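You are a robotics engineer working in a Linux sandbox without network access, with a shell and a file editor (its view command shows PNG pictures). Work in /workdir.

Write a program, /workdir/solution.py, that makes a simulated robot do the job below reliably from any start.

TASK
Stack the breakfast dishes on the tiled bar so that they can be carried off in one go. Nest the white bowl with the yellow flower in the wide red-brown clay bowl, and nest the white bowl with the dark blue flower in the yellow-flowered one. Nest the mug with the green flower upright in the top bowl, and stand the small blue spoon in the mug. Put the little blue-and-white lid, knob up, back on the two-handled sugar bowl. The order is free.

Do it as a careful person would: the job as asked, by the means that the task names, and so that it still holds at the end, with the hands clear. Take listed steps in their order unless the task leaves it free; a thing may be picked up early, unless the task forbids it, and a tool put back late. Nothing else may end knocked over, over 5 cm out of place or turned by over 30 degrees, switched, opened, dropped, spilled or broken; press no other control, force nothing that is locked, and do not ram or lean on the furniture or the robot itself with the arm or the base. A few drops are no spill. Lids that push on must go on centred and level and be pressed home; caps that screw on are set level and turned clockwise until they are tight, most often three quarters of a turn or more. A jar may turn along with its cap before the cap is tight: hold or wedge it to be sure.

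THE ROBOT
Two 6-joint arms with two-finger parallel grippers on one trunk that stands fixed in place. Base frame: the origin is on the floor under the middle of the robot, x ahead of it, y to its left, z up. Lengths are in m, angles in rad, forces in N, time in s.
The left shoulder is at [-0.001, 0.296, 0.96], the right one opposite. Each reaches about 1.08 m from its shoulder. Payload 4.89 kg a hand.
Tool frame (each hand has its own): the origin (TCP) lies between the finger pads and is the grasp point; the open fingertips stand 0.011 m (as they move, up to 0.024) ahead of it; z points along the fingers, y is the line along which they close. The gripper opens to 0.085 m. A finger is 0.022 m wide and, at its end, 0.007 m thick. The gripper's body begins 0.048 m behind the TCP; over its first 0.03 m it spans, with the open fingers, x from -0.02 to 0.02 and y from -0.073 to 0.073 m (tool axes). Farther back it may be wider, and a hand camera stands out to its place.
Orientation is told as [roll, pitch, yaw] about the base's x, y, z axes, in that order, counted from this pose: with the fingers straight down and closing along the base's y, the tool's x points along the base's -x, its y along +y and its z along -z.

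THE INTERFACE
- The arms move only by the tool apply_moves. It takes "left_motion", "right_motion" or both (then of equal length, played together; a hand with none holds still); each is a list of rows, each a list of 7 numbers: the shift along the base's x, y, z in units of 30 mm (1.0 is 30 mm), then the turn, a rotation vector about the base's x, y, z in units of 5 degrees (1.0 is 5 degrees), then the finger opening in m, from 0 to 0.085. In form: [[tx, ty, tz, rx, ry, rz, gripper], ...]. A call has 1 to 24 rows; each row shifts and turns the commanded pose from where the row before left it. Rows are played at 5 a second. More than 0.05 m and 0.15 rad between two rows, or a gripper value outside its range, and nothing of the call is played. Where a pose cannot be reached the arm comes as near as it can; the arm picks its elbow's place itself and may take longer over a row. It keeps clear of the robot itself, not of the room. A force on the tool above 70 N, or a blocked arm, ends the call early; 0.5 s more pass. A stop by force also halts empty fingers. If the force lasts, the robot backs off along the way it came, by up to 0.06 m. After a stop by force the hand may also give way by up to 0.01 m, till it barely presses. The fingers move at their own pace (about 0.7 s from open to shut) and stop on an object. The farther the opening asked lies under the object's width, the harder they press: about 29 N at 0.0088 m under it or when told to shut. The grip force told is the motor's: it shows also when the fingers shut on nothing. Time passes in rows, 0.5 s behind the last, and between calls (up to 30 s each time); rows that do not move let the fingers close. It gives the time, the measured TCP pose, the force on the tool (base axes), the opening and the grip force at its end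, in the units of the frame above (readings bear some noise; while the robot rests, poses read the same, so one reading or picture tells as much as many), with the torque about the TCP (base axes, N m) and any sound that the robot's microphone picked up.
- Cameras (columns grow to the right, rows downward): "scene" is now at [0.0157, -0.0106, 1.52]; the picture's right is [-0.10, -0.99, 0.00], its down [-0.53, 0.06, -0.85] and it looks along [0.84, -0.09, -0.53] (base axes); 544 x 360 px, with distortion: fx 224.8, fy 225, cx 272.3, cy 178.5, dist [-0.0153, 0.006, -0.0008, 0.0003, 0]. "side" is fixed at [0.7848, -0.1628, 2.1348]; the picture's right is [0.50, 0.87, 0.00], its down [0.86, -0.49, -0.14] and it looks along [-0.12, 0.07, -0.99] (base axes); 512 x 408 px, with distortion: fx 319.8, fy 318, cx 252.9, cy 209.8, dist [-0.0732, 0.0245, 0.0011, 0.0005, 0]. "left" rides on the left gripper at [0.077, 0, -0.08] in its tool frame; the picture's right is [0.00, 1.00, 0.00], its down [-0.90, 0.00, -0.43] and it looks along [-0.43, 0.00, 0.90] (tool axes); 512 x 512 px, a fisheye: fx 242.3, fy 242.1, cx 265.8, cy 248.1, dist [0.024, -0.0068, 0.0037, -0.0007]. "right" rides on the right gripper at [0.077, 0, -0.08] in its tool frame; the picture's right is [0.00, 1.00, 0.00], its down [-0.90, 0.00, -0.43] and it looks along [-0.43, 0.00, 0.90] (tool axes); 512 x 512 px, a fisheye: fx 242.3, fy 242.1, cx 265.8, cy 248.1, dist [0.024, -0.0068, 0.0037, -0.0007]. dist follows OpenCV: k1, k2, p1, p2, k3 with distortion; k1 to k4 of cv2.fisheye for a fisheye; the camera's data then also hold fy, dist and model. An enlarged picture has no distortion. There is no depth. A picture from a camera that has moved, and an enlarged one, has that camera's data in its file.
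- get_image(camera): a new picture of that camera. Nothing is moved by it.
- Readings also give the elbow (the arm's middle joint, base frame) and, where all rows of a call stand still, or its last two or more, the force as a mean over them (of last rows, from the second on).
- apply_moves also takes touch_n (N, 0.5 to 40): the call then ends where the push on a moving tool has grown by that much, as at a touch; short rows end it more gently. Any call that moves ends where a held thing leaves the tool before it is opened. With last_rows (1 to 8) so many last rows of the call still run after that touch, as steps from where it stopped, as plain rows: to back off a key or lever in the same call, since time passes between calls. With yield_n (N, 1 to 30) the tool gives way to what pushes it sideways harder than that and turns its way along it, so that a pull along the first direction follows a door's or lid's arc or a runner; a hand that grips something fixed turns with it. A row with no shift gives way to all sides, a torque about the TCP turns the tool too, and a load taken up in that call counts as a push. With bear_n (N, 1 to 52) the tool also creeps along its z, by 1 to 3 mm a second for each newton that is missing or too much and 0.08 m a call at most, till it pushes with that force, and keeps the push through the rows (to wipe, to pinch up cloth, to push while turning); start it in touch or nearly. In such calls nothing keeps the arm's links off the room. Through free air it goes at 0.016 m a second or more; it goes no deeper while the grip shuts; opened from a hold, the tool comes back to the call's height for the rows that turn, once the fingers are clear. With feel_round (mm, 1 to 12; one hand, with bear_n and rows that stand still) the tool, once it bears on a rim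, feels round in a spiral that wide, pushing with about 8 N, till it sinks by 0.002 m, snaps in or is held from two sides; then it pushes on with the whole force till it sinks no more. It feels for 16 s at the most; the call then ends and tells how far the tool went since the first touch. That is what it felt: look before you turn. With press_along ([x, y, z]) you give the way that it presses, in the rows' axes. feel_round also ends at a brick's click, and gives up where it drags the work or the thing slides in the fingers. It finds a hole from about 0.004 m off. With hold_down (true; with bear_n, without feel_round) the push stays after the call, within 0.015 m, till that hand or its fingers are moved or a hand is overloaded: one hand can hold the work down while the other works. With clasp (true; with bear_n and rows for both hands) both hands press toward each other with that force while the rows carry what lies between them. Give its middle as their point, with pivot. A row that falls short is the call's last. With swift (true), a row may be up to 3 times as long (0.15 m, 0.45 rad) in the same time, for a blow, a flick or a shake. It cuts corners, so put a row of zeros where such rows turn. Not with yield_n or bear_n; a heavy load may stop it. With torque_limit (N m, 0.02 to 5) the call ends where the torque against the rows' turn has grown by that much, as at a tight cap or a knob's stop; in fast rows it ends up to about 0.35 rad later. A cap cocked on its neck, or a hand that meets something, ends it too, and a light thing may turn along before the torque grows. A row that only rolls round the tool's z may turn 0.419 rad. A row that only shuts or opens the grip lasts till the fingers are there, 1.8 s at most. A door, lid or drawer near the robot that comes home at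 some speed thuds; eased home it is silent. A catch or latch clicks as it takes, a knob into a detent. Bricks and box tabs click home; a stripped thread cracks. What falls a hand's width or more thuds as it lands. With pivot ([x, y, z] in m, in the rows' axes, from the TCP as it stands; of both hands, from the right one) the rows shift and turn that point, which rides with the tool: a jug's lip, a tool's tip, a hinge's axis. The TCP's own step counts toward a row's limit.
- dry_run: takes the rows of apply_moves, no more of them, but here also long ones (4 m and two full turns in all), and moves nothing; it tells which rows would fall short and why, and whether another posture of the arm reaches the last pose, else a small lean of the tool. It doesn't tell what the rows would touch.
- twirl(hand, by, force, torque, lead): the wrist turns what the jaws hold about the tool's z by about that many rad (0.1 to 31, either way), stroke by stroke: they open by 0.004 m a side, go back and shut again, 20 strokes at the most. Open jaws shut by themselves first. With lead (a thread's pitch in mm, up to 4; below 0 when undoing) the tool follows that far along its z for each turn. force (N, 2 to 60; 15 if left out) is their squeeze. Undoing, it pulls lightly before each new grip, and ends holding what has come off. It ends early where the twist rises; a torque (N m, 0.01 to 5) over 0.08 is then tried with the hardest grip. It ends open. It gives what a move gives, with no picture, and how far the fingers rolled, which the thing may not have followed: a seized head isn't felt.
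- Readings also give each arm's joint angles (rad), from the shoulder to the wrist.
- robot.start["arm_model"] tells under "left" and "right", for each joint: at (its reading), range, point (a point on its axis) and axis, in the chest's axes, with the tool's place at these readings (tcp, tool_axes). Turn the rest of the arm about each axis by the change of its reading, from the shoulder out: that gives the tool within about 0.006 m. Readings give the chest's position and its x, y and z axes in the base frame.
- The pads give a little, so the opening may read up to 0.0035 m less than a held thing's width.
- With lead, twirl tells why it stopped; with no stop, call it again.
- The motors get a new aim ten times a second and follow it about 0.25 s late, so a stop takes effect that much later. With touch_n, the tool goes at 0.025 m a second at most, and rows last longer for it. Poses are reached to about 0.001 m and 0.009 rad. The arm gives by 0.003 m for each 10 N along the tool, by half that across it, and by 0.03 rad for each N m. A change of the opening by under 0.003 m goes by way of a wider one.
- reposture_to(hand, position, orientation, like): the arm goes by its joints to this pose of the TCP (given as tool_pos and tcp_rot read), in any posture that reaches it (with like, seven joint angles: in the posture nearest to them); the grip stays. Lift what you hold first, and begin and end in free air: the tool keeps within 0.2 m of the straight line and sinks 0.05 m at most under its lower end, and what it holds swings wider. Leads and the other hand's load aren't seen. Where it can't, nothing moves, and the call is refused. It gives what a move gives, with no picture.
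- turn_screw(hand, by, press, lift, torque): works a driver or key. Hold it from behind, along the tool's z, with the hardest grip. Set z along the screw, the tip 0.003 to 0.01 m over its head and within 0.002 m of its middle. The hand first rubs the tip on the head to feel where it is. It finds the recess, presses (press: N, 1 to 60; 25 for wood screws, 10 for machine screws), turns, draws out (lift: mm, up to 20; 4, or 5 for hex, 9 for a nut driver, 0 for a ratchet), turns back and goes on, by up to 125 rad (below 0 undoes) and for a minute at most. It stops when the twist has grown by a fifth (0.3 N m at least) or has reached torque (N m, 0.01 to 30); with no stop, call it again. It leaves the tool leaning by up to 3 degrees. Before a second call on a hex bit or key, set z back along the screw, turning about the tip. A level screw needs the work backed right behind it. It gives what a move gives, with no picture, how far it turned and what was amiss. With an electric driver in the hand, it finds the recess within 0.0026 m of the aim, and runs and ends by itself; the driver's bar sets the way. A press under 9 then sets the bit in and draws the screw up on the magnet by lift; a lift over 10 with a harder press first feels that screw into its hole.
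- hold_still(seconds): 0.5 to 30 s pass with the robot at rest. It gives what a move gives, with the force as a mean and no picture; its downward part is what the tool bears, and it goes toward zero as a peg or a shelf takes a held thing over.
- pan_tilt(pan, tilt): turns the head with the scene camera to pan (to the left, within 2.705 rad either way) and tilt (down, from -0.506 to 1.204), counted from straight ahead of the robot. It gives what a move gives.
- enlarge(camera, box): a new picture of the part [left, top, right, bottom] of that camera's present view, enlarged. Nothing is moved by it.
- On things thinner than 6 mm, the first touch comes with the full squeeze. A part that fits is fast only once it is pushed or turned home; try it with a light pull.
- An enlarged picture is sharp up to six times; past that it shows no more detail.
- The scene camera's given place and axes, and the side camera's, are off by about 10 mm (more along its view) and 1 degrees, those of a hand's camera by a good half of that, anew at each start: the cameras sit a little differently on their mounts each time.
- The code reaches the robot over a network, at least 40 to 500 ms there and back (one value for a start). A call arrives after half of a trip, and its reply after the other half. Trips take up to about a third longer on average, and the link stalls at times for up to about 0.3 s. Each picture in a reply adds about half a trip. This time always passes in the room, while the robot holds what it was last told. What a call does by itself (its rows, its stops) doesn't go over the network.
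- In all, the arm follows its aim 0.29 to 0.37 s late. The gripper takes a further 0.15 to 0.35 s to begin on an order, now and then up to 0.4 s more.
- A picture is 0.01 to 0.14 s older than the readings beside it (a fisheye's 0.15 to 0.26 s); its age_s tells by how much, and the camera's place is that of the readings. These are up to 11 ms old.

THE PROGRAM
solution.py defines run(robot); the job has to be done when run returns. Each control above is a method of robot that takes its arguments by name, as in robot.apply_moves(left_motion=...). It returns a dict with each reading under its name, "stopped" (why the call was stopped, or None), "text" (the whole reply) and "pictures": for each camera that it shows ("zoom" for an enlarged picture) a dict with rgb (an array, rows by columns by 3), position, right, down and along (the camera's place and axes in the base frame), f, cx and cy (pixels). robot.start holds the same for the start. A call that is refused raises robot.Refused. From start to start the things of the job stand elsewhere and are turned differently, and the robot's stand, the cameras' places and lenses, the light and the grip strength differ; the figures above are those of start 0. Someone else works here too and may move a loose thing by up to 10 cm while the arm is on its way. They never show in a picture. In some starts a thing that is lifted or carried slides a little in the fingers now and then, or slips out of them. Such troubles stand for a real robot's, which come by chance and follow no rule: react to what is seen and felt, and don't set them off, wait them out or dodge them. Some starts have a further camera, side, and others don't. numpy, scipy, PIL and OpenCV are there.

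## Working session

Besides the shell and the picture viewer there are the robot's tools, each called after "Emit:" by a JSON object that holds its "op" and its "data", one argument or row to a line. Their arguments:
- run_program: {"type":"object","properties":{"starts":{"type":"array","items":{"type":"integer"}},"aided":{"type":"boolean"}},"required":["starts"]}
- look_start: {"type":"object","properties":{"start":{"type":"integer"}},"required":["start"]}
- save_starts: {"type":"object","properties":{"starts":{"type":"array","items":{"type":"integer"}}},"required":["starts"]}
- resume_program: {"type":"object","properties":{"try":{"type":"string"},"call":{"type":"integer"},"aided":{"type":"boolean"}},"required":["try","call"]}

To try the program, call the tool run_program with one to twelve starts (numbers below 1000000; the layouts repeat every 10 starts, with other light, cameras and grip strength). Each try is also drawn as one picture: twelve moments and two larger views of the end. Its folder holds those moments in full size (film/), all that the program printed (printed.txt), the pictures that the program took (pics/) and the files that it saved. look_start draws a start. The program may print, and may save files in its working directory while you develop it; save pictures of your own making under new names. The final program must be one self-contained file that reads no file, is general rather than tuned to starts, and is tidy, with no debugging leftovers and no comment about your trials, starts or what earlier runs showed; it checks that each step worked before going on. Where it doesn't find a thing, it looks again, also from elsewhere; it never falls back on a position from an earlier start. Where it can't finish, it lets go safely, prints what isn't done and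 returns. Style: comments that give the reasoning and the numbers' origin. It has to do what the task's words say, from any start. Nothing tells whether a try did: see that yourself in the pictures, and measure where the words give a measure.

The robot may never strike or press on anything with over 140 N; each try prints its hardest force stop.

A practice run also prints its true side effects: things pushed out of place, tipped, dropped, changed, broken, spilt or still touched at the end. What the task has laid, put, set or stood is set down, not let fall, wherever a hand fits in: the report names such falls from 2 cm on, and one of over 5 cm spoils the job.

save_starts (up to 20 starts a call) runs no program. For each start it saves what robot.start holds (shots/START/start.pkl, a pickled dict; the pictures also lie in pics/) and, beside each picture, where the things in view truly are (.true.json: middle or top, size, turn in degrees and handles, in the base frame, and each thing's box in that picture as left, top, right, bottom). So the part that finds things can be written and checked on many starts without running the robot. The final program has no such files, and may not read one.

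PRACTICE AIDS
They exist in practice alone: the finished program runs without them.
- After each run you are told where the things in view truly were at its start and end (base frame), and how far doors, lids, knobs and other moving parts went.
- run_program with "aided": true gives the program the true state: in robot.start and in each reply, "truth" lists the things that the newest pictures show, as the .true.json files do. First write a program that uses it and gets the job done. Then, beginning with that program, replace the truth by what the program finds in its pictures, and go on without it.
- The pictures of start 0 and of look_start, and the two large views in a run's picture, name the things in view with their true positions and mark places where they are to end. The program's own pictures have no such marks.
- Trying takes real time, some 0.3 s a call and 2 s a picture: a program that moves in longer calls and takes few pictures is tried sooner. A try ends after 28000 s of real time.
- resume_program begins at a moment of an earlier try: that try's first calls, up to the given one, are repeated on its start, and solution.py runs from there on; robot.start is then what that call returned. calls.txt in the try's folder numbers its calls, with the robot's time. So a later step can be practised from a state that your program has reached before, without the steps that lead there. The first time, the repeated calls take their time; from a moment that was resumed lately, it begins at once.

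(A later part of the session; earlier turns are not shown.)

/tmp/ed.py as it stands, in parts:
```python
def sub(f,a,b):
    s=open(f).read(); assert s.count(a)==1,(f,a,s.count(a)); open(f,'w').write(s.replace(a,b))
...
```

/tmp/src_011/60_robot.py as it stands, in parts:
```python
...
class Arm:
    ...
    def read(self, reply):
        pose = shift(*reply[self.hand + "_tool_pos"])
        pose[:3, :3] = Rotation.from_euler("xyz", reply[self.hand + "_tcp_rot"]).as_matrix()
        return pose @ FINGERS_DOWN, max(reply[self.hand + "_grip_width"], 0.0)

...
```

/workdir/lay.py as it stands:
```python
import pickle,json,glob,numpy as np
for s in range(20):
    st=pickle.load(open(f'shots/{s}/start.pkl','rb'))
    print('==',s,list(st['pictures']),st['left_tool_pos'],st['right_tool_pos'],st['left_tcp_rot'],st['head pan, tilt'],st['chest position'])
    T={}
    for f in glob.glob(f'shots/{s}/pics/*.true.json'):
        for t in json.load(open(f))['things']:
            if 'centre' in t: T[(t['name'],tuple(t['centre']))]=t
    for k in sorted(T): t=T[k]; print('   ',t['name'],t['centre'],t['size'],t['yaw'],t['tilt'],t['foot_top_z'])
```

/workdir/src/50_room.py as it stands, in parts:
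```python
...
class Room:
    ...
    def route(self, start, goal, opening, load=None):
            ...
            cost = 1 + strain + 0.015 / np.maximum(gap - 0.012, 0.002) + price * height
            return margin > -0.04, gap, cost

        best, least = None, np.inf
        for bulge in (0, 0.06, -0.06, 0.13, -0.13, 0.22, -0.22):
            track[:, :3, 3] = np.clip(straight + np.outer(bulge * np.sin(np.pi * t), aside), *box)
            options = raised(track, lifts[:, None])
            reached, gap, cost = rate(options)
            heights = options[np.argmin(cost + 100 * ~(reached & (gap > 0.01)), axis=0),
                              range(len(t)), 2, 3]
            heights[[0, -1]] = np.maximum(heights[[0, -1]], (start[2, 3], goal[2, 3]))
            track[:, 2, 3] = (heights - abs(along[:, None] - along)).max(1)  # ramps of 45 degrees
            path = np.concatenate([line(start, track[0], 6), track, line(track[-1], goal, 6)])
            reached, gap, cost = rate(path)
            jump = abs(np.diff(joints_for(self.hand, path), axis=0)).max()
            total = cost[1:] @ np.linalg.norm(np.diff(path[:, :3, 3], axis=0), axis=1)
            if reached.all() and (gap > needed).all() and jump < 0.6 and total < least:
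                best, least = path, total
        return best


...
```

```bash
cd /workdir && cat src/30_camera.py
```

```text
# ---------------------------------------------------------------------------
# Cameras
# ---------------------------------------------------------------------------

BAR = 0.94  # height of the bar's tiles over the floor
# Where things are looked for: all of the bar that either hand can reach.
SEARCH_X, SEARCH_Y = (0.30, 1.16), (-0.62, 0.90)

# White-balanced RGB to brightness, red against green, and blue against yellow.
OPPONENTS = np.array([[1 / 3, 1 / 3, 1 / 3], [1, -1, 0], [-0.5, -0.5, 1]], np.float32)


def grid(xs, ys, z):
    """A level grid of points, shaped (len(xs), len(ys), 3)."""
    return np.stack(np.broadcast_arrays(xs[:, None], ys[None, :], z), -1)


def fingertip(opening):
    """How far the tips stand ahead of the TCP: 11 mm wide open, 24 mm shut, on an arc."""
    return np.interp(opening, [0.0, 0.03, 0.06, 0.085], [0.024, 0.0235, 0.019, 0.011])


class View:
    """One picture, its camera, and which of its pixels may be trusted."""

    def __init__(self, picture, mount=np.eye(4)):
        self.told = shift(*picture["position"])
        self.told[:3, :3] = np.transpose([picture["right"], picture["down"], picture["along"]])
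        self.pose = self.told @ mount
        self.focal = np.array([picture["f"], picture.get("fy", picture["f"])], np.float32)
        self.centre = np.array([picture["cx"], picture["cy"]], np.float32)
        self.fisheye = picture.get("model") == "fisheye"
        self.dist = [float(k) for k in picture.get("dist", [0] * 5)]
        self.rgb = np.ascontiguousarray(picture["rgb"])
        self.clear = np.zeros(self.rgb.shape[:2], np.uint8)
        self.clear[2:-2, 2:-2] = 1
        if self.fisheye:  # its picture goes black beyond about 1.1 rad off the axis
            disc = np.zeros_like(self.clear)
            cv2.circle(disc, tuple(map(int, self.centre)), int(1.08 * self.focal[0]), 1, -1)
            self.clear &= disc
        # The bright, nearly grey pixels are the tiles and the glaze. Dividing by
        # their colour takes out the camera's gain and colour cast.
        pixels = self.rgb[self.clear > 0][::7].astype(np.float32)
        pixels = pixels[np.ptp(pixels, axis=1) < 0.28 * pixels.max(1)]
        light = pixels.sum(1)
        white = np.median(pixels[light >= np.percentile(light, 60)], axis=0)
        self.colour = (self.rgb.astype(np.float32) / white) @ OPPONENTS.T
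        self.blurred = None

    def pixels_of(self, local):
        """Where points given in the camera's own frame lie in the picture."""
        x, y, z = np.moveaxis(local, -1, 0)
        k = self.dist
        if self.fisheye:
            r = np.sqrt(x * x + y * y) + 1e-9
            angle = np.minimum(np.arctan2(r, z), 1.5)
            a2 = angle * angle
            scale = angle * (1 + a2 * (k[0] + a2 * (k[1] + a2 * (k[2] + a2 * k[3])))) / r
            u, v = x * scale, y * scale
        else:
            x, y = (np.clip(c / np.maximum(z, 1e-4), -2, 2) for c in (x, y))
            r2 = x * x + y * y
            scale = 1 + r2 * (k[0] + r2 * (k[1] + r2 * k[4]))
            u = x * scale + 2 * k[2] * x * y + k[3] * (r2 + 2 * x * x)
            v = y * scale + 2 * k[3] * x * y + k[2] * (r2 + 2 * y * y)
        return (np.stack([u, v], -1) * self.focal + self.centre).astype(np.float32)

    def project(self, points):
        return self.pixels_of((points - self.pose[:3, 3]) @ self.pose[:3, :3])

    def hide(self, points):
        """Distrust the pixels that a convex body with these corners covers."""
        cv2.fillConvexPoly(self.clear, cv2.convexHull(np.int32(self.project(points))), 0)
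        self.blurred = None

    def hide_fingers(self, tool, opening):
        """Distrust the pads, the links that flare out behind them and the gripper's body."""
        gap, tip = opening / 2, fingertip(opening)
        pad = [(gap - 0.001, tip + 0.001), (gap + 0.009, tip + 0.001),
               (gap + 0.017, tip - 0.04), (gap - 0.001, tip - 0.04)]
        links = [(gap - 0.001, tip - 0.038), (gap + 0.024, tip - 0.038),
                 (0.085, -0.065), (0.03, -0.08), (0.0, -0.065)]
        body = [(-0.045, -0.05), (0.045, -0.05), (0.06, -0.085), (-0.06, -0.085)]
        for outline, half_width in ((pad, 0.012), (links, 0.02), (body, 0.03)):
            for side in (-1, 1):
                self.hide(transform(tool, np.array(
                    [(x, side * y, z) for y, z in outline for x in (-half_width, half_width)])))

    def sample(self, pixels, blur=0.0, enamel=False):
        """Colour and trust (four channels) at these pixels, blurred by so many pixels.

        With `enamel`, the colour is 1 where it is the spoon's blue and 0 elsewhere.
        """
        level = int(np.clip(np.round(np.log2(max(blur, 0.1)) * 2), -2, 8))
        if self.blurred is None or self.blurred[0] != (level, enamel):
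            colour = self.colour
            if enamel:
                # The spoon reads -0.19 and 0.45 in the two hues, half that in shade or
                # glint. The dishes' navy ink has next to none of the first.
                hue = np.minimum(colour[..., 1] / -0.04, colour[..., 2] / 0.18)
                colour = np.dstack([np.clip(2 * hue - 1, 0, 1)] * 3)
            if level > -2:
                colour = cv2.GaussianBlur(colour, (0, 0), 2 ** (level / 2))
            self.blurred = (level, enamel), np.dstack([colour, np.float32(self.clear)])
        flat = pixels.reshape(len(pixels), -1, 2)
        found = cv2.remap(self.blurred[1], flat, None, cv2.INTER_LINEAR)
        return found.reshape(pixels.shape[:-1] + (4,))


def landmarks(view):
    """SIFT features of a view, as base-frame directions' ground points and descriptors.

    The picture is first laid flat on a plane at the dishes' middle height, 1 mm to
    the pixel, so that a painted petal looks alike from every side.
    """
    xs, ys = np.arange(*SEARCH_X, 0.001), np.arange(*SEARCH_Y, 0.001)
    pixels = view.project(grid(xs, ys, BAR + 0.02))
    flat = cv2.cvtColor(cv2.remap(view.rgb, pixels, None, cv2.INTER_CUBIC), cv2.COLOR_RGB2GRAY)
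    trusted = cv2.remap(cv2.erode(view.clear, np.ones((15, 15))), pixels, None, cv2.INTER_NEAREST)
    sift = cv2.SIFT_create(nfeatures=1500, contrastThreshold=0.015)
    keys = list({key.pt: key for key in sift.detect(flat, trusted)}.values())
    for key in keys:
        key.angle = 0  # all the flat pictures lie the same way round
    keys, descriptors = sift.compute(flat, keys)
    if len(keys) < 2:
        return np.zeros((0, 3)), np.zeros((0, 128))
    column, row = (np.array([key.pt for key in keys]) - 0.25).T  # SIFT's quarter-pixel offset
    return np.c_[xs[0] + 0.001 * row, ys[0] + 0.001 * column, 0 * row + BAR + 0.02], descriptors


def calibrate(views):
    """How a hand's camera really sits on its mount.

    The told mount is off by some 5 mm and 0.5 degrees, more than the lid's play.
    With the true one, rays to the same landmark from any two views meet.
    """
    marks = [landmarks(view) for view in views]
    pairs = []
    for i, j in combinations(range(len(views)), 2):
        (at_i, look_i), (at_j, look_j) = marks[i], marks[j]
        if min(len(at_i), len(at_j)) < 2:
            continue
        unlike = cdist(look_i, look_j) + 1e4 * (cdist(at_i, at_j) > 0.05)
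        best, (first, second) = unlike.argmin(1), np.sort(unlike, 1)[:, :2].T
        sure = (first < np.minimum(0.8 * second, 250)) & (unlike.argmin(0)[best] == range(len(best)))
        ends = [(views[k].told, transform(np.linalg.inv(views[k].pose), at))
                for k, at in ((i, at_i[sure]), (j, at_j[best[sure]]))]
        pairs.append([(told, ray / np.linalg.norm(ray, axis=1)[:, None]) for told, ray in ends])

    def misses(step):
        """By how many pixels each pair of rays misses, and a weak pull to the told mount."""
        parts = [step / [0.02, 0.02, 0.02, 0.04, 0.04, 0.04]]
        for (told_a, ray_a), (told_b, ray_b) in pairs:
            a, b = told_a @ nudge(step), told_b @ nudge(step)
            ray_a, ray_b = ray_a @ a[:3, :3].T, ray_b @ b[:3, :3].T
            base = b[:3, 3] - a[:3, 3]
            size = np.linalg.norm(np.c_[np.cross(ray_a, base), np.cross(ray_b, base)], axis=1)
            parts.append(views[0].focal[0] * (np.cross(ray_a, ray_b) @ base) / size)
        return np.concatenate(parts)

    step = np.zeros(6)
    for tolerance in (3.0, 1.0, 0.4):  # pixels; wrong matches count for less each round
        step = least_squares(misses, step, loss="cauchy", f_scale=tolerance, x_scale=0.005).x
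    return nudge(step)
```

```bash
cd /workdir && cat src/40_shapes.py
```

```text
# ---------------------------------------------------------------------------
# What the dishes look like, and where a picture shows them
# ---------------------------------------------------------------------------
#
# Sizes (in mm) and colours (RGB as a share of the tiles' white) were measured in
# close pictures from a calibrated hand camera. A thing's frame has its origin on
# its axis, level with the surface that it stands on, and z up.

class Round:
    """A turned dish, painted in rings.

    Each row of the profile is radius, height and the mean colour of the band that
    ends there. Averaged round the axis, petals and dots become plain rings, so the
    way the dish is turned does not matter.
    """

    free = np.array([1, 1, 1, 1, 1, 0])

    def __init__(self, profile, mouth=None, handles=0):
        self.corners = np.array([row[:2] for row in profile]) / 1000
        self.paint = np.array([row[2] for row in profile[1:]], np.float32) @ OPPONENTS.T
        self.mouth = mouth and np.array(mouth) / 1000
        self.radius, self.height = self.corners.max(0)
        self.reach = max(self.radius, handles / 1000)

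    def probes(self, step, sectors=12, spokes=0):
        """Points and normals (sector, spoke, ring, 3) and colours (1, ring, 3), step apart."""
        spokes = spokes or (2 if step > 0.004 else 4)
        along = np.r_[0, np.cumsum(np.linalg.norm(np.diff(self.corners, axis=0), axis=1))]
        at = np.arange(step / 2, along[-1], step)
        r, z, dr, dz = (np.interp(s, along, self.corners[:, k])
                        for s in (at, at + 0.0001) for k in (0, 1))
        azimuth = np.arange(sectors * spokes).reshape(-1, spokes, 1) * 2 * np.pi / (sectors * spokes)

        def spun(out, up):
            return np.stack([out * np.cos(azimuth), out * np.sin(azimuth), up + 0 * azimuth], -1)

        fine = at[:, None] + step * SMEAR
        band = np.clip(np.searchsorted(along, fine) - 1, 0, len(self.paint) - 1)
        return spun(r, z), spun(z - dz, dr - r) / 0.0001, self.paint[band].mean(1)[None], 1.0

    def exposed(self, points, normals, sight):
        """How squarely each point faces the camera; 0 if the dish's own rim hides it."""
        facing = np.clip((sight * normals).sum(-1) * 3 - 0.4, 0, 1)
        if self.mouth is not None:
            radius, height = self.mouth
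            inner = (normals[..., :2] * points[..., :2]).sum(-1) <= 1e-6
            way = np.maximum(height - points[..., 2], 0) / np.maximum(sight[..., 2], 1e-3)
            crossing = np.linalg.norm(points[..., :2] + way[..., None] * sight[..., :2], axis=-1)
            facing *= ~inner | (crossing < radius) | (points[..., 2] >= height - 0.002)
        return facing

    def outline(self, margin=0.0):
        azimuth = np.linspace(0, 2 * np.pi, 24, endpoint=False)[:, None]
        r, z = self.corners[:, 0] + margin, self.corners[:, 1]
        return np.stack([r * np.cos(azimuth), r * np.sin(azimuth), z + 0 * azimuth],
                        -1).reshape(-1, 3)

    def bounds(self):
        """Points on a cylinder that holds the dish, handles and all."""
        azimuth = np.linspace(0, 2 * np.pi, 12, endpoint=False)
        return np.array([(self.reach * np.cos(a), self.reach * np.sin(a), z)
                         for a in azimuth for z in (0, self.height)])


class Spoon:
    """The flat blue spoon, x toward its bowl: 140 mm long, the bowl 40 by 28.5 mm."""

    free = np.ones(6)
    radius, reach, height = 0.07, 0.07, 0.004

    def probes(self, step):
        """Lines across the handle and the bowl, and out through either end."""
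        across = np.arange(-0.024, 0.0241, step)[None, :, None]
        spread = np.array([-0.002, 0.002])[:, None, None]
        lines = [((x, 0), (0, 1)) for x in (-0.06, -0.04, -0.02, 0.0, 0.02, 0.042, 0.05, 0.058)]
        lines += [((-0.07, 0), (1, 0)), ((0.07, 0), (1, 0))]
        flat = np.array([np.add(start, across * way + spread * way[::-1]) for start, way in lines])
        ways = np.array([way for _, way in lines])[:, None, None, None]
        x, y = np.moveaxis(flat[..., None, :] + step * SMEAR[:, None] * ways, -1, 0)
        handle = (x > -0.07) & (x < 0.04) & (abs(y) < np.interp(x, [-0.07, 0.03], [0.0055, 0.003]))
        bowl = np.hypot((x - 0.05) / 0.02, y / 0.01425) < 1
        points = np.concatenate([flat, np.full(flat.shape[:-1] + (1,), 0.003)], -1)
        return points, 0 * points + UP, (handle | bowl).mean((1, 3))[..., None] * np.ones(3), 1.0

    def exposed(self, points, normals, sight):
        return np.clip(abs((sight * normals).sum(-1)) * 6 - 0.4, 0, 1)

    def outline(self, margin=0.0):
        return np.array([(x + np.sign(x) * margin, side * (y + margin), 0.002) for side in (-1, 1)
                         for x, y in ((-0.07, 0.006), (0.045, 0.015), (0.07, 0.009))])

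    bounds = outline


class Portrait:
    """A dish just as one picture showed it, petals and all.

    Seen from the hand that holds it, plain rings hardly tell a swing between the pads
    from a slide along them. The petals do.
    """

    def __init__(self, shape, view, pose):
        self.shape, self.view, self.pose = shape, view, pose
        self.exposed = shape.exposed

    def probes(self, step):
        points, normals, _, _ = self.shape.probes(step, sectors=int(0.16 / step), spokes=1)
        colours, weights = observe(self.shape, self.view, self.pose[None], points, normals, step)
        seen = weights[0].any((1, 2))
        return points[seen], normals[seen], colours[0, seen, 0], weights[0, seen]


# Offsets, in probe steps, over which the paint is averaged to match the picture's blur.
SMEAR = np.array([-1.0, -0.6, -0.35, -0.15, 0.0, 0.15, 0.35, 0.6, 1.0])


def grey(level):
    return (level,) * 3


def white_bowl(flower, ring, ink):
    return Round([(0, 15.8), (5, 15.5, ink), (11.5, 16, grey(0.91)), (31.8, 16, flower),
                  (36.6, 16, grey(0.92)), (42.5, 20, grey(0.96)), (44.8, 23.2, ring),
                  (48.5, 27.5, grey(1.03)), (70.7, 49.3, grey(0.99)), (75.3, 54, grey(1.1)),
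                  (78.2, 57.7, ink), (79, 58, grey(0.95))], mouth=(79, 58))


SHAPES = {
    "clay": Round([(0, 14), (7.8, 13.8, (0.78, 0.44, 0.18)), (12.5, 13.5, (0.64, 0.43, 0.21)),
                   (38.5, 14, (0.5, 0.42, 0.19)), (46.5, 13.8, (0.73, 0.42, 0.23)),
                   (88, 48, (0.72, 0.42, 0.24)), (94.5, 49.8, (0.91, 0.48, 0.26)),
                   (102.2, 49.8, (0.73, 0.78, 0.78))], mouth=(94.5, 50)),
    "yellow": white_bowl(flower=(0.9, 0.76, 0.53), ring=(0.62, 0.66, 0.8), ink=(0.23, 0.31, 0.6)),
    "blue": white_bowl(flower=(0.48, 0.48, 0.54), ring=(0.63, 0.63, 0.69), ink=(0.21, 0.22, 0.41)),
    "mug": Round([(19.5, 3.7), (28.5, 5.5, grey(0.67)), (33, 6, grey(0.57)), (34, 30, grey(0.72)),
                  (34.5, 60.5, (0.78, 0.76, 0.73)), (36.5, 91.5, (0.83, 0.8, 0.78)),
                  (38.5, 90.5, grey(1.14)), (39.5, 87.3, grey(1.0)),
                  (40.5, 82.3, (0.73, 0.37, 0.23)), (40.5, 80, (0.86, 0.81, 0.71)),
                  (40.8, 74.5, (0.69, 0.79, 0.7)), (39.8, 67, (0.91, 0.96, 0.86)),
                  (37.3, 20, (0.78, 0.83, 0.71)), (38.3, 10.5, (0.92, 0.92, 0.85)),
                  (37.7, 6.5, (0.77, 0.51, 0.38)), (35.5, 0.5, grey(0.92))],
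                 mouth=(36.5, 90.5), handles=77),
    "sugar": Round([(43.5, 67.8), (45.5, 89.5, (1.4, 1.39, 1.29)), (48.4, 88, (1.5, 1.49, 1.39)),
                    (52.2, 78, (0.56, 0.58, 0.77)), (53.7, 73.8, (0.2, 0.2, 0.41)),
                    (54, 70.5, (0.87, 0.87, 0.95)), (56.5, 66, (0.55, 0.54, 0.59)),
                    (61.5, 55.2, grey(0.92)), (56.5, 29.5, grey(0.64)), (54.5, 23, grey(0.73)),
                    (48, 10.5, grey(0.69))], mouth=(45.5, 89.5), handles=82),
    "lid": Round([(0, 64.5), (13.5, 66, grey(0.97)), (17.5, 60.5, grey(1.0)),
                  (10, 53.5, grey(0.84)), (9.5, 49.5, grey(0.9)), (19.3, 47.5, grey(1.25)),
                  (20.7, 44.8, (0.48, 0.51, 0.68)), (31.5, 41.5, grey(1.02)),
                  (32.6, 38, (0.51, 0.51, 0.58)), (36.8, 35.4, grey(1.17)),
                  (46, 17.5, (0.43, 0.43, 0.55)), (47.2, 12.5, grey(0.95)),
                  (46.8, 8.9, (0.52, 0.52, 0.64)), (45.2, 7.2, grey(0.75))]),
    "spoon": Spoon(),
}


@lru_cache(maxsize=32)
def probes(shape, step):
    """The shape's probes, the matrix of a running mean along a line, and its whole contrast."""
    points, normals, paint, known = shape.probes(step)
    rings = np.arange(points.shape[2])
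    smooth = np.exp(-0.5 * ((rings[:, None] - rings) / 4.0) ** 2)
    known = np.broadcast_to(known, points.shape[:-1])
    contrast = (edges(paint, known.mean(1)[..., None], smooth) ** 2).sum()
    return [np.float32(a) for a in (points, normals, paint, known, smooth, contrast + 1e-6)]


def edges(colours, weight, smooth):
    """Colours less their running mean, which leaves the paint's edges and drops the shading."""
    return np.sqrt(weight) * (colours - smooth @ (weight * colours) / (smooth @ weight + 1e-6))


def observe(shape, view, poses, points, normals, step):
    """The colours that a view shows at a shape's points for each pose, and their weights."""
    in_camera = (np.linalg.inv(view.pose) @ poses).astype(np.float32)
    local = transform(in_camera, points.reshape(-1, 3)).reshape((-1,) + points.shape)
    blur = 0.35 * step * view.focal[0] / np.median(np.linalg.norm(in_camera[:, :3, 3], axis=1))
    found = view.sample(view.pixels_of(local), blur, enamel=isinstance(shape, Spoon))
    if normals is None:
        return found[..., :3], None
    sight = np.linalg.inv(in_camera)[:, None, None, None, :3, 3] - points
    sight /= np.linalg.norm(sight, axis=-1, keepdims=True)
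    return found[..., :3], found[..., 3] * shape.exposed(points, normals, sight)


def compare(shape, view, poses, step, weights=None):
    """Picture against paint for each pose, along lines probed every step.

    Gives the misfits, scaled so that a line's squares sum to its share of the paint
    in sight times (1 - likeness); the shares; and the weights of the probes.
    """
    points, normals, paint, known, smooth, contrast = probes(shape, step)
    found, fresh = observe(shape, view, poses, points, normals if weights is None else None, step)
    if weights is None:
        weights = fresh * known
    weight = weights.mean(2)[..., None]
    seen = (found * weights[..., None]).mean(2) / (weight + 1e-6)
    seen, paint = edges(seen, weight, smooth), edges(paint, weight, smooth)
    due = (paint ** 2).sum((2, 3), keepdims=True)
    power = due + (seen ** 2).sum((2, 3), keepdims=True) + 1e-6
    share = due / contrast
    return (seen - paint) * np.sqrt(share / power), share.sum((1, 2, 3)), weights


def likeness(shape, views, poses, step):
    """From 1 for a perfect match to 0 for none. Little paint in sight counts against it."""
    match, sight = np.zeros((2, len(poses)))
    for view, first in product(views, range(0, len(poses), 200)):
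        misfit, share, _ = compare(shape, view, poses[first:first + 200], step)
        match[first:first + 200] += share - (misfit ** 2).sum((1, 2, 3))
        sight[first:first + 200] += share
    return match / (sight + 0.04)


# An error of the expected size has to earn 0.005 in likeness, about the likeness's own noise.
DOUBT = 0.005 ** 0.5


def refine(shape, views, start, spread, pivot=None, tries=0, steps=(0.004, 0.002, 0.001)):
    """The pose near start that fits the views best, and its likeness.

    spread gives the expected error, in m and rad, along and about the pivot's axes.
    """
    pivot = start if pivot is None else pivot
    views = [view for view in views if compare(shape, view, start[None], steps[0])[1] > 0.01] or views
    spread = np.asarray(spread, float)
    axes = np.eye(6)[spread > 0]

    def poses(errors):
        return pivot @ nudge(errors * spread) @ np.linalg.inv(pivot) @ start

    error = np.zeros(6)
    if tries:
        drawn = np.random.default_rng(0).normal(size=(tries, 6)) * (spread > 0)
        drawn *= np.linspace(0, 1.3, tries)[:, None]
        doubt = ((DOUBT * drawn) ** 2).sum(1)
        error = drawn[np.argmax(likeness(shape, views, poses(drawn), steps[0]) - doubt)]
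    for step in steps:
        # Gauss-Newton; a trial turn moves paint 50 mm off the pivot by half a step.
        delta = 0.5 * step / (spread[spread > 0] * (axes @ [1, 1, 1, 0.05, 0.05, 0.05]))
        for _ in range(5):
            weights = [compare(shape, view, poses(error[None]), step)[2] for view in views]

            def misfits(errors):
                parts = [compare(shape, view, poses(errors), step, w)[0].reshape(len(errors), -1)
                         for view, w in zip(views, weights)]
                return np.hstack(parts + [DOUBT * errors])

            trial = misfits(error + np.vstack([0 * axes[:1], axes * delta[:, None],
                                               -axes * delta[:, None]]))
            slope = (trial[1:1 + len(axes)] - trial[1 + len(axes):]) / (2 * delta[:, None])
            move = np.linalg.lstsq(slope.T, -trial[0], rcond=None)[0] @ axes
            options = error + np.array([0, 0.5, 1, 2, 4])[:, None] * move
            best = np.argmin((misfits(options) ** 2).sum(1))
            error = options[best]
            if best == 0:
                break
    pose = poses(error)
    return pose, likeness(shape, views, pose[None], 0.002)[0]


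def pattern(sharp, soft):
    """Cues, from a sharp and a soft look at a grid of places: any pattern or hue."""
    return np.minimum(np.linalg.norm(sharp - soft, axis=-1) + 0.25 * abs(soft[..., 2]), 0.15)


def spoon_blue(sharp, soft):
    return sharp[..., 2] - sharp[..., 1]


def leaf_green(sharp, soft):
    return np.float32((sharp[..., 1] < -0.2 * sharp[..., 0] - 0.02) & (sharp[..., 2] < -0.02))


def promising(views, places, cue, width, count):
    """So many of a grid of places as show most of a cue within that width (in cells)."""
    promise = sights = 0.0
    for view in views:
        pixels = view.project(places)
        sharp, soft = view.sample(pixels), view.sample(pixels, 2)
        promise += cv2.GaussianBlur(cue(sharp[..., :3], soft[..., :3]), (0, 0), width) * sharp[..., 3]
        sights += sharp[..., 3]
    return places.reshape(-1, 3)[np.argsort(-promise / (sights + 0.5), axis=None)[:count]]


def best_fits(shape, views, poses, step, spread):
    """The best few of the poses, each refined about its middle and given with its likeness."""
    score, fits = likeness(shape, views, poses, step), []
    worth_a_try = max(0.5 * score.max(), 0)
    while len(fits) < 5 and score.max() > worth_a_try:
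        best = poses[np.argmax(score)]
        score[np.linalg.norm(poses[:, :3, 3] - best[:3, 3], axis=1) < 0.025] = -1
        middle = shift(*(best @ shift(z=shape.height / 2))[:3, 3])
        fits.append(refine(shape, views, best, spread, pivot=middle))
    return fits


def search(name, views, xs, ys, height):
    """Poses in which the thing may stand upright at that height, each with its likeness."""
    shape = SHAPES[name]
    places = grid(np.arange(*xs, 0.006), np.arange(*ys, 0.006), height + shape.height / 2)
    if name == "spoon":
        places = promising(views, places, spoon_blue, 0.3, 150)
        poses = shift(*places.T)[:, None] @ turn("z", np.radians(np.arange(0, 360, 7.5)))
    else:  # the mug, plain white inside, stands out least
        poses = shift(*promising(views, places, pattern, 0.4 * shape.radius / 0.006,
                                 15000 if name == "mug" else 4000).T)
    # The lid's and the sugar bowl's narrow bands blur away at the coarser step.
    fits = best_fits(shape, views, raised(poses.reshape(-1, 4, 4), -shape.height / 2),
                     0.003 if name in ("lid", "sugar") else 0.006,
                     [0.01, 0.01, 0, 0, 0, 0.2] * shape.free)
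    # The white bowls are alike but for their colours: the better match names the bowl.
    twin = {"yellow": "blue", "blue": "yellow"}.get(name)
    return [(pose, like) for pose, like in fits
            if twin is None or like > likeness(SHAPES[twin], views, pose[None], 0.002)[0]]


def tumbled_mug(views, xs, ys, bowls):
    """Poses in which a fallen mug may lie on the bar, or lean on or in one of the bowls.

    bowls holds their shapes and poses. The mug's green flowers then face up and give it away.
    """
    def ground(points):
        return np.max([BAR + 0 * points[..., 2]] + [
            pose[2, 3] + np.interp(np.linalg.norm(points[..., :2] - pose[:2, 3], axis=-1),
                                   *bowl.corners.T, right=-1) for bowl, pose in bowls], axis=0)

    shape = SHAPES["mug"]
    places = grid(np.arange(*xs, 0.006), np.arange(*ys, 0.006), 0)
    places[..., 2] = ground(places) + 0.05
    places = promising(views, places, leaf_green, 3, 100)
    frames = (shift(*places.T)[:, None] @ turn("z", np.radians(range(0, 360, 15)))).reshape(-1, 4, 4)
    # It tapers, so it lies on the bar at 88 degrees, with its middle 39 mm up.
    poses = [raised(frames, BAR + 0.039 - frames[:, 2, 3])
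             @ turn("y", np.radians(88)) @ shift(z=-shape.height / 2)]
    wall = np.array([(0.039 * np.cos(a), 0.039 * np.sin(a), z)
                     for a in AZIMUTHS[::3] for z in np.linspace(0, shape.height, 8)])
    for tilt in np.radians(range(28, 120, 15)):
        tilted = frames @ turn("y", tilt) @ shift(z=-shape.height / 2)
        points = transform(tilted, wall)
        under = ground(points)
        poses.append(raised(tilted, (under - points[..., 2]).max(1))[under.max(1) > BAR])
    spread = [0.01] * 3 + [0.2] * 3
    fits = best_fits(shape, views, np.concatenate(poses), 0.006, spread)
    # With an orange band at either end, it fits nearly as well end for end: try both ways.
    flipped = [pose @ shift(z=shape.height) @ turn("y", np.pi) for pose, like in fits if like > 0.4]
    return fits + (best_fits(shape, views, np.array(flipped), 0.006, spread) if flipped else [])


def standing_spoon(views, mug):
    """The likeliest pose of the spoon leaning in the mug, and how much of it shows blue there."""
    # Its tip is on the floor, near the wall; its handle crosses the rim on the other side.
    azimuth, aside, out = (a.ravel() for a in np.meshgrid(
        np.radians(np.arange(0, 360, 5)), np.radians(np.arange(-60, 61, 15)), (0.016, 0.028)))
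    tips = transform(turn("z", aside) @ shift(x=out), 0.005 * UP[None])[:, 0]
    x, y, z = (tips - (-0.034, 0, 0.092)).T
    poses = (turn("z", azimuth) @ shift(*tips.T) @ turn("z", np.arctan2(y, x))
             @ turn("y", np.arctan2(-z, np.hypot(x, y))) @ shift(x=-0.07))
    points = transform(poses, np.outer(np.linspace(-0.066, 0, 12), (1, 0, 0)))
    blue = seen = 0
    for view in views:
        sight = (np.linalg.inv(mug) @ view.pose)[:3, 3] - points
        sight /= np.linalg.norm(sight, axis=-1, keepdims=True)
        # Edge on, the handle is a thin line: a third of blue in a blurred spot counts in full.
        found = view.sample(view.project(transform(mug, points)), 2.5, enamel=True)
        weight = found[..., 3] * SHAPES["mug"].exposed(points, 0 * points + UP, sight)
        blue, seen = blue + (weight * np.minimum(3 * found[..., 0], 1)).sum(1), seen + weight.sum(1)
    share = blue / (seen + 1)
    return mug @ poses[np.argmax(share)], share.max()


AZIMUTHS = np.radians(np.arange(0, 360, 10))


def handle_evidence(view, mug):
    """For each of the AZIMUTHS, how much it looks as if the mug's handle pointed there.

    The handle's upper arc (26 by 23 mm round a point 45 mm out and 53 mm up) catches
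    the light: a ridge brighter than what lies 8 mm to either side of it.
    """
    arc = np.radians(np.arange(0, 91, 10))
    frames = mug @ turn("z", (AZIMUTHS[:, None] + np.radians([-3.3, 0, 3.3])).ravel())
    cos, sin, zero = np.cos(arc), np.sin(arc), 0 * arc
    middle = transform(frames, np.c_[0.045 + 0.026 * cos, zero, 0.053 + 0.023 * sin])
    tangent = np.c_[-sin, zero, cos] @ np.swapaxes(frames[:, :3, :3], 1, 2)
    aside = np.cross(tangent, middle - view.pose[:3, 3])
    aside *= 0.008 / np.linalg.norm(aside, axis=-1, keepdims=True)
    on, one, other = (view.sample(view.project(middle + k * aside)) for k in (0, 1, -1))
    rise = np.clip(on[..., 0] - np.maximum(one[..., 0], other[..., 0]), -0.05, 0.15)
    # A ridge is no handle if the mug's body is in front of it, or if it would be under the bar.
    ray = view.pose[:3, 3] - middle
    ray *= 0.012 / np.linalg.norm(ray, axis=-1, keepdims=True)
    x, y, z = np.moveaxis(transform(np.linalg.inv(mug), np.multiply.outer(range(1, 9), ray) + middle),
                          -1, 0)
    hidden = ((np.hypot(x, y) < 0.038) & (z < SHAPES["mug"].height)).any(0)
    rise = np.where(middle[..., 2] < BAR, -0.05, rise * on[..., 3] * ~hidden)
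    return rise.mean(1).reshape(-1, 3).max(1)


def elephant_red(light, red, blue):
    """1 where the colour is a deeper red than the bar's stripe, with the glints filled in."""
    mask = np.uint8((red > 0.85 * light + 0.03) & (blue > -0.55 * red))
    return cv2.erode(cv2.dilate(mask, np.ones((7, 7))), np.ones((5, 5)))


def vase_tan(light, red, blue):
    """1 in broad patches of the vase's tan, -1 on bare tile, 0 where something may hide it."""
    red, blue = (hue / np.maximum(light, 0.01) for hue in (red, blue))
    tan = (light > 0.4) & (abs(red - 0.24) < 0.12) & (abs(blue + 0.34) < 0.14)
    tile = (light > 0.6) & (abs(red) < 0.12) & (abs(blue) < 0.15)
    return cv2.morphologyEx(np.float32(tan), cv2.MORPH_OPEN, np.ones((5, 5))) - tile


class Post(NamedTuple):
    """An obstacle: an upright cylinder at one place (x, y), or at each of several."""
    places: np.ndarray
    radius: float
    bottom: float
    top: float


def find_ornaments(views):
    """Posts round the elephant, the vase and its orchid."""
    xs, ys = np.arange(*SEARCH_X, 0.01), np.arange(SEARCH_Y[0], SEARCH_Y[1] + 0.1, 0.01)
    points = np.array([grid(xs, ys, BAR + z) for z in np.arange(0.02, 0.17, 0.02)])
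    votes = 0
    for view in views:
        colour = np.moveaxis(cv2.GaussianBlur(view.colour, (0, 0), 1), -1, 0)
        masks = np.dstack([elephant_red(*colour), vase_tan(*colour), view.clear])
        votes += np.array([cv2.remap(masks * view.clear[..., None], pixels, None, cv2.INTER_NEAREST)
                           for pixels in view.project(points)])
    red, tan, seen = np.moveaxis(votes, -1, 0)
    # The elephant, 0.2 m tall, stands where points 40 to 100 mm up are red from nearly every side.
    filled = ((red >= 2) & (red >= 0.8 * seen))[1:5].any(0)
    cells = np.unique(np.round(points[0, filled, :2] / 0.03), axis=0)
    posts = [Post(0.03 * cells, 0.022, BAR, BAR + 0.205)] if len(cells) else []
    column = cv2.GaussianBlur(tan.mean(0), (0, 0), 1.5)
    if column.max() > 1:  # the vase scores 1.5 or more, anything else about 0.5
        vase = points[0, column > 0.9 * column.max(), :2].mean(0)
        vase[0] += 0.03  # seen from one side only, it seems nearer than it is
        # The leaves spring from its mouth, and the spray of flowers arches over to the right.
        # All are 15 mm wider than they measure, for the doubt about the vase's place.
        posts += [Post(vase, 0.08, BAR, BAR + 0.21), Post(vase, 0.165, BAR + 0.19, BAR + 0.39),
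                  Post(vase + [(0, -0.12), (-0.05, -0.1), (0.03, -0.01)], 0.075,
                       BAR + 0.32, BAR + 0.58),
                  Post(vase + (0, -0.21), 0.075, BAR + 0.51, BAR + 0.64)]
    return posts
```

```bash
cd /workdir && cat build.sh dev/debug_tail.py; echo ------; cat dev/lay.py; echo ------; cat dev/disp.py; echo -----; cat dev/lying.py; echo ----; cat dev/t2.tmp.py; cat /tmp/ed.py
```

```text
#!/bin/bash
cd /workdir
cat src/*.py > solution.py
if [ "$1" = dev ]; then shift; cat dev/debug_tail.py >> solution.py; echo "_CHAOS = \"$*\".split()" >> solution.py; fi
python -c "import ast;ast.parse(open('solution.py').read())" && wc -l solution.py


# ---- development recorder (not part of the program) ----
import pickle as _pickle, time as _time, traceback as _traceback, sys as _sys
np.set_printoptions(suppress=True)
_LOG = open("trace.txt", "w", buffering=1)
_STATE = {"truth": [], "time": 0, "n": 0, "pic": -1}
_RECORD = open("record.pkl", "wb")
def _note(*a):
    print(f"[{_STATE['n']:3d} {_STATE['time']:5.1f}]", *a, file=_LOG)
_plain_print = print
def print(*a, **k):
    if k: return _plain_print(*a, **k)
    _plain_print(*a); _note("PRINT", *a)
class _Robot:
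    def __init__(s, r):
        s._r = r; s.start = r.start; s.Refused = r.Refused; _pickle.dump(("start", {}, r.start), _RECORD)
    def __getattr__(s, n):
        def call(**k):
            if _STATE["n"] > 480: raise SystemError("call limit")
            if n == "apply_moves" and _STATE.pop("drop", None):
                key = [q for q in k if q.endswith("_motion")][0]; rows = k[key]
                cut = int(_STATE["rng"].integers(2, max(len(rows) - 2, 3))); _note("CHAOS drop at row", cut, "of", len(rows))
                call(**{key: rows[:cut] + [r[:6] + [_STATE["open"]] for r in (rows + [[0.0] * 7] * 4)[cut:cut + 4]]})
                return dict(call(**{key: [[0.0] * 7] * 3}), stopped="the held thing left the tool (practice drop)")
            rep = getattr(s._r, n)(**k); _STATE["n"] += 1
            _STATE["time"] = rep.get("time", _STATE["time"])
            _pickle.dump((n, k, rep), _RECORD); _RECORD.flush()
            if rep.get("pictures"): _STATE["truth"] = rep.get("truth", []); _STATE["pic"] = _STATE["n"]
            if n == "apply_moves":
                h = "left" if "left_motion" in k else "right"
                _note(h, len(k[h + "_motion"]), "rows", k.get("touch_n", ""), rep[h + "_tool_pos"], "F", rep.get(h + "_mean force", rep[h + "_force"]), "T", rep[h + "_ft_torque"], "w", rep[h + "_grip_width"], rep[h + "_finger_force"], (rep["stopped"] or "")[:90], rep.get("sound") or rep.get("sounds") or "")
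            return rep
        return call
_NAMES = dict(clay="clay bowl", yellow="talavera bowl", blue="talavera bowl", mug="talavera mug", sugar="sugar bowl", lid="sugar bowl lid", spoon="enamel spoon")
_MID = dict(clay=.025, yellow=.029, blue=.029, mug=.004, sugar=.045, lid=.034, spoon=.002)
def _vs_truth(name, pose):
    p = (pose @ shift(z=_MID[name]))[:3, 3]; key = "top" if name == "mug" else "centre"
    T = [t for t in _STATE["truth"] if t["name"] == _NAMES[name] and key in t]
    out = f"at {np.round(pose[:3, 3], 4)} tilt {np.degrees(tilt_of(pose)):.1f}"
    if T:
        t = min(T, key=lambda t: np.linalg.norm(p - t[key])); out += f" ERR {np.round((p - t[key]) * 1e3, 1)} truetilt {t.get('tilt', [u.get('tilt') for u in _STATE['truth'] if u['name'] == t['name']][0])}"
    return out
_refine = refine
_FITS = open("fits.pkl", "wb")
def refine(shape, views, start, spread, pivot=None, tries=0, **k):
    k.update(pivot=pivot, tries=tries)
    pose, like = _refine(shape, views, start, spread, **k)
    name = [n for n, v in SHAPES.items() if v is getattr(shape, "shape", shape)][0]
    caller = _sys._getframe(1).f_code.co_name
    if caller != "best_fits" or like > .4:
        _note("  fit", caller, name, f"{like:.2f}", _vs_truth(name, pose))
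    if caller != "best_fits":
        _pickle.dump(dict(pic=_STATE["pic"], caller=caller, name=name, start=start, spread=spread, k=k, pose=pose, like=like, cam=views[-1].pose, clear=np.packbits(views[-1].clear)), _FITS); _FITS.flush()
    return pose, like
_calibrate = calibrate
def calibrate(views):
    m = _calibrate(views); _note("mount", np.round(step_between(np.eye(4), m) * 1e3, 1), len(views)); return m
_find_ornaments = find_ornaments
def find_ornaments(views):
    a = _find_ornaments(views); _note("ornaments", len(a), len(a[0][0]), np.round(np.min(a[0][0], 0), 2), np.round(a[1][0], 3) if len(a) > 1 else None); return a
_standing = standing_spoon
def standing_spoon(views, mug):
    p, l = _standing(views, mug); _note("  standing", f"{l:.2f}", _vs_truth("spoon", p)); return p, l
_lower = Job.lower
def _lower2(self, name, spin):
    ok = _lower(self, name, spin); seat = self.placings(name, self.grip, spin)[1]
    _note("LOWER", name, ok, "high", round((self.arm.pose[2, 3] - seat[2, 3]) * 1e3, 1), "spin", round(np.degrees(spin)), "droop", round(np.degrees(np.linalg.norm(step_between(np.linalg.inv(self.grip), _STATE["hold"])[3:])), 1))
    if ok and name == "lid" and _PRESS:
        p = self.arm.pose; self.arm.slide(raised(p, -0.012), 0.001, touch=20); _note("PRESS", round((self.arm.pose[2, 3] - p[2, 3]) * 1e3, 1)); self.arm.slide(p, 0.002)
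    return ok
_PRESS = False
Job.lower = _lower2
_choose = Job.choose_hold
def _choose2(self, name):
    h, hold = _choose(self, name); t = self.at[name] @ hold.tool; _STATE["hold"] = hold.tool
    _note("HOLD", name, h, "lean", round(np.degrees(np.arccos(-t[2, 2]))), "rel", round(np.degrees(np.arccos(-hold.tool[2, 2]))), "az", round(np.degrees(np.arctan2(hold.tool[1, 3], hold.tool[0, 3]))), "handle", 10 * np.argmax(self.handle), "joints", np.round(joints_for(h, t), 1)); return h, hold
Job.choose_hold = _choose2
_seated = Job.seated
def _seated2(self, name):
    ok = _seated(self, name); off = np.linalg.inv(self.at[HANDLING[name].target] @ HANDLING[name].seat) @ self.at[name]
    if distance(self.at[name], self.at[HANDLING[name].target]) < .05: _note("SEATED", name, ok, np.round(off[:3, 3] * 1e3, 1), round(np.degrees(tilt_of(self.at[name])), 1))
    return ok
Job.seated = _seated2
_carry = Job.carry
def _carry2(self, name):
    if name in _CHAOS:
        _CHAOS.remove(name); _STATE["drop"] = True; _STATE["open"] = min(self.arm.width + 0.012, 0.085)
    return _carry(self, name)
Job.carry = _carry2
_set_down = Job.set_down
def _set_down2(self, near):
    name = self.around; _note("SETDOWN", name); _set_down(self, near); _note("  set at", np.round(self.at[name][:3, 3], 3))
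Job.set_down = _set_down2
_run = run
def run(robot):
    _STATE["rng"] = np.random.default_rng(int(robot.start["pictures"]["scene"]["rgb"].sum()))
    t = _time.process_time()
    try:
        _run(_Robot(robot))
    finally:
        import resource; _note("cpu", round(_time.process_time() - t), "MB", resource.getrusage(0).ru_maxrss // 1024)
------
# true layouts + ornaments for offline planning tests
from surv import *
def layouts():
    f='/tmp/lay.pkl'
    if not os.path.exists(f):
        out={}
        for s,V in surveys():
            a=find_ornaments(V); b=None; T={}
            for t in [t for v in V for t in v.truth][::-1]:
                nm=t['name']
                if 'top' in t and 'mug' in nm: T['mug']=shift(*t['top'][:2],BAR)@turn('z',np.radians(t.get('yaw',0)))
                if 'centre' not in t: continue
                k={'clay bowl':'clay','enamel spoon':'spoon','sugar bowl':'sugar','sugar bowl lid':'lid'}.get(nm)
                if nm=='talavera bowl': k='yellow' if t['centre'][0]<.72 else 'blue'
                if k: T[k]=shift(*t['centre'][:2],BAR)@turn('z',np.radians(t['yaw']))
            out[s%10]=(T,a,b)
        pickle.dump(out,open(f,'wb'))
    return pickle.load(open(f,'rb'))
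class R: pass
START=stream('/workdir/runs/010_start42/record.pkl')[0][2] if not os.path.exists('/tmp/start.pkl') else pickle.load(open('/tmp/start.pkl','rb'))
if not os.path.exists('/tmp/start.pkl'): pickle.dump({k:v for k,v in START.items() if k!='pictures'},open('/tmp/start.pkl','wb'))
def mkjob(T,a,b):
    r=R(); r.start=START; job=Job(r); job.at=dict(T); job.ornaments=a; job.handle[0]=1
    for h in HANDS: job.arms[h].pose=PARKED[h]
    return job
def plan(job,name,paths=None):
    t0=time.time()
    try: h,H=job.choose_hold(name); hold=H.tool
    except Setback:
        job.at[name]=shift(*job.at[HANDLING[name].target][:3,3])@HANDLING[name].seat
        return name+' NONE'
    tool=job.at[name]@hold; grip=np.linalg.inv(hold); cost=job.placing_costs(h,name,grip,tool)
    r1=job.room(h).route(job.arms[h].pose,backed_off(tool),H.opening)
    job.at.pop(name); load=transform(grip,SHAPES[name].bounds())
    if not np.isfinite(cost).any():
        job.at[name]=shift(*job.at[HANDLING[name].target][:3,3])@HANDLING[name].seat; return f'{name} RELAY {h} {r1 is not None}'
    for k,spin in enumerate(AZIMUTHS[np.argsort(cost)[:np.isfinite(cost).sum()]]):
        hv,g=job.placings(name,grip,spin)
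        r2=job.room(h).route(raised(tool,.035),hv,.01,load)
        if r2 is not None: break
    job.at[name]=g@grip
    r3=job.room(h).route(backed_off(g),PARKED[h],.02)
    if paths is not None: paths.append((name,h,r1,r2,load,dict(job.at)))
    az=lambda t:int(np.degrees(np.arctan2(t[1,2],t[0,2])))
    return f"{name} {h[0]} l{np.degrees(np.arccos(-tool[2,2])):.0f} {az(tool)}>{az(g)} c{cost.min():.1f}{'' if k==0 else ' SPIN%d'%k} {'' if all(x is not None for x in (r1,r2,r3)) else 'NOWAY'+str([int(x is not None) for x in (r1,r2,r3)])}"
------
from lay import *
L=layouts(); seed=int(sys.argv[1]); rng=np.random.default_rng(seed); bad=0;N=0; t0=time.time()
for it in range(int(sys.argv[2])):
  for s,(T,a,b) in sorted(L.items()):
    for name in HANDLING:
        job=mkjob(T,a,b)
        for n in HANDLING:
            if n==name: break
            job.at[n]=shift(*job.at[HANDLING[n].target][:3,3])@HANDLING[n].seat
        mv=name if rng.random()<.7 else HANDLING[name].target
        group=job.stack_of(mv)
        for _ in range(100):
            ang=rng.uniform(0,7); d=shift(*(rng.uniform(.05,.1)*np.array([np.cos(ang),np.sin(ang)])))
            p=d@job.at[mv]; pts=transform(p,SHAPES[mv].bounds())
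            others=a+[post_round(n,q) for n,q in job.at.items() if n not in group]
            if gap_between(np.c_[pts,0*pts[:,0]],others)>.02 and p[0,3]>.41 and p[0,3]<1.1 and p[1,3]>-.42: break
        else: continue
        for n in group: job.at[n]=d@job.at[n]
        job.handle[:]=0; job.handle[rng.integers(36)]=1
        r=plan(job,name); N+=1
        if 'NONE' in r or 'RELAY' in r or 'NOWAY' in r or 'SPIN' in r: bad+=1; print(s,mv,np.round(p[:2,3],2),round(np.degrees(np.arctan2(p[1,0],p[0,0]))),r,flush=True)
print(bad,N,time.time()-t0)
-----
from lay import *
TOPPLED=shift(z=0.039)@turn('y',np.radians(88))@shift(z=-0.045); L=layouts(); rng=np.random.default_rng(int(sys.argv[1])); import collections; C=collections.Counter(); t0=time.time()
for it in range(int(sys.argv[2])):
  for s,(T,a,b) in sorted(L.items()):
    job=mkjob(T,a,b)
    for n in ('yellow','blue','lid'): job.at[n]=shift(*job.at[HANDLING[n].target][:3,3])@HANDLING[n].seat
    m=job.at.pop('mug'); others=a+[post_round(n,q) for n,q in job.at.items()]
    while True:
        p=m[:2,3]+rng.uniform()*(job.at['clay'][:2,3]-m[:2,3])+rng.normal(size=2)*.08
        if p[0]>.41 and gap_between(np.array([[*p,BAR,.055]]),others)>0: break
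    yaw=rng.uniform(-np.pi,np.pi); job.at['mug']=shift(*p,BAR)@turn('z',yaw)@TOPPLED
    # local +x is down; handle rests 60 degrees off down, or anywhere above
    ha=rng.choice([60,-60,60,-60,rng.uniform(60,300)]); job.handle[:]=0; job.handle[int(round(ha/10))%36]=1
    gap=gap_between(np.array([[*(p+.08*np.array([np.cos(yaw),np.sin(yaw)])),BAR,0]]),others)
    pose=job.at['mug']
    try:
        h,hold=job.choose_hold('mug'); hold=hold.tool; az=np.degrees(np.arctan2(hold[1,3],hold[0,3]))%360; ln=np.degrees(np.arccos(-hold[2,2]))
    except Setback: az=ln=-1
    r=plan(job,'mug'); k='NONE' if 'NONE' in r else 'RELAY' if 'RELAY' in r else 'NOWAY' if 'NOWAY' in r else 'ok'; C[k]+=1
    if k!='ok' or it==0: print(s,p.round(2),f'yaw {np.degrees(yaw):.0f} ha {ha:.0f} mouthgap {gap:.2f} az {az:.0f} lean {ln:.0f}',r,flush=True)
print(C,time.time()-t0)
----
from lay import *
L=layouts()
for s,(T,a,b) in sorted(L.items()):
    job=mkjob(T,a,b); t0=time.time()
    print(s,' | '.join(plan(job,n) for n in ['yellow','blue','lid','mug','spoon'][:5]).split(' | ',2)[2],flush=True)
def sub(f,a,b):
    s=open(f).read(); assert s.count(a)==1,(f,a,s.count(a)); open(f,'w').write(s.replace(a,b))
def between(f,a,b,new):
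    s=open(f).read(); i=s.index(a); j=s.index(b,i+1) if b else len(s); open(f,'w').write(s[:i]+new+s[j:])
H,G,A,C,S,R,B,J=['/workdir/src/'+n+'.py' for n in '00_head 10_geometry 20_arm 30_camera 40_shapes 50_room 60_robot 70_job'.split()]
```

```bash
cd /workdir && python - <<'E'
exec(open('/tmp/ed.py').read())
sub(R,"""            heights = options[np.argmin(cost + 100 * ~(reached & (gap > 0.01)), axis=0),
                              range(len(t)), 2, 3]
            heights[[0, -1]] = np.maximum(heights[[0, -1]], (start[2, 3], goal[2, 3]))
            track[:, 2, 3] = (heights - abs(along[:, None] - along)).max(1)  # ramps of 45 degrees
""","""            cost += 100 * (gap < needed[6:-6] + 0.002) + 200 * ~reached
            heights = options[np.argmin(cost, axis=0), range(len(t)), 2, 3]
            heights[[0, -1]] = np.maximum(heights[[0, -1]], (start[2, 3], goal[2, 3]))
            # It climbs and sinks on ramps of 45 degrees, as far as the arm's reach allows.
            ramps = (heights - abs(along[:, None] - along)).max(1)
            ceiling = (options[..., 2, 3] * reached).max(0)
            track[:, 2, 3] = np.maximum(heights, np.minimum(ramps, ceiling))
""")
E
./build.sh; cd dev; export OMP_NUM_THREADS=1; (time python t2.tmp.py) 2>&1 | cut -c1-200 & (python lying.py 1 3 | cut -c1-200); wait
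```

```text
1573 solution.py
0 [0.49 0.25] yaw -61 ha 60 mouthgap 0.14 az 203 lean 28 mug l l79 145>-100 c0.4 
1 [0.72 0.21] yaw 166 ha -60 mouthgap 0.02 az 233 lean 28 mug l l67 5>59 c0.6 
2 [0.43 0.31] yaw 169 ha -60 mouthgap 0.15 az 233 lean 28 mug r l67 8>129 c0.5 
3 [0.64 0.17] yaw 150 ha 60 mouthgap 0.16 az 233 lean 28 mug r l67 -10>99 c0.5 
4 [0.46 0.19] yaw 4 ha 60 mouthgap 0.12 az 147 lean 28 mug l l75 158>19 c0.4 
5 [0.49 0.24] yaw 121 ha 60 mouthgap 0.11 az 157 lean 28 mug l l79 -85>39 c0.5 
6 [0.5  0.26] yaw 69 ha 60 mouthgap 0.04 az 213 lean 13 mug l l82 -99>-79 c0.4 
7 [0.45 0.34] yaw -142 ha -60 mouthgap 0.16 az 204 lean 45 mug l l68 79>-129 c0.6 
8 [0.43 0.11] yaw -74 ha -60 mouthgap 0.02 az 180 lean 75 mug RELAY left True
9 [0.44 0.18] yaw -74 ha 60 mouthgap 0.11 az 203 lean 28 mug l l79 132>-110 c0.4 
5 [0.48 0.06] yaw -49 ha 60 mouthgap 0.03 az 170 lean 75 mug RELAY left True
8 [0.56 0.02] yaw -144 ha 60 mouthgap 0.00 az 210 lean 75 mug RELAY left True
Counter({'ok': 27, 'RELAY': 3}) 35.32845163345337
0 lid l l35 -14>-10 c0.5  | mug l l0 0>0 c0.4  | spoon l l15 -129>-29 c0.6 
1 lid l l35 -26>-10 c0.6  | mug l l0 0>0 c0.4  | spoon l l28 83>-50 c0.5 
2 lid l l35 -7>9 c0.4  | mug l l0 0>0 c0.4  | spoon l l28 114>-100 c0.6 
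3 lid l l50 -12>39 c1.0  | mug l l0 0>0 c0.5  | spoon l l0 0>-29 c0.9 
4 lid l l35 -18>0 c0.4  | mug l l0 0>0 c0.4  | spoon l l28 -76>-9 c0.5 
5 lid l l35 -38>-9 c0.5  | mug l l0 0>0 c0.4  | spoon l l0 0>-29 c1.0 
6 lid l l35 -29>-9 c0.6  | mug l l0 0>0 c0.4  | spoon l l15 -88>-20 c0.7 
7 lid l l35 -19>-10 c0.4  | mug l l0 0>0 c0.4  | spoon l l28 41>-140 c0.7 
8 lid l l35 -47>29 c0.7  | mug l l0 0>0 c0.4  | spoon l l15 -121>-40 c0.7 
9 lid r l35 25>39 c0.5  | mug l l0 0>0 c0.4  | spoon l l28 -55>-40 c0.5 

real	0m41.002s
user	0m40.470s
sys	0m0.104s
```

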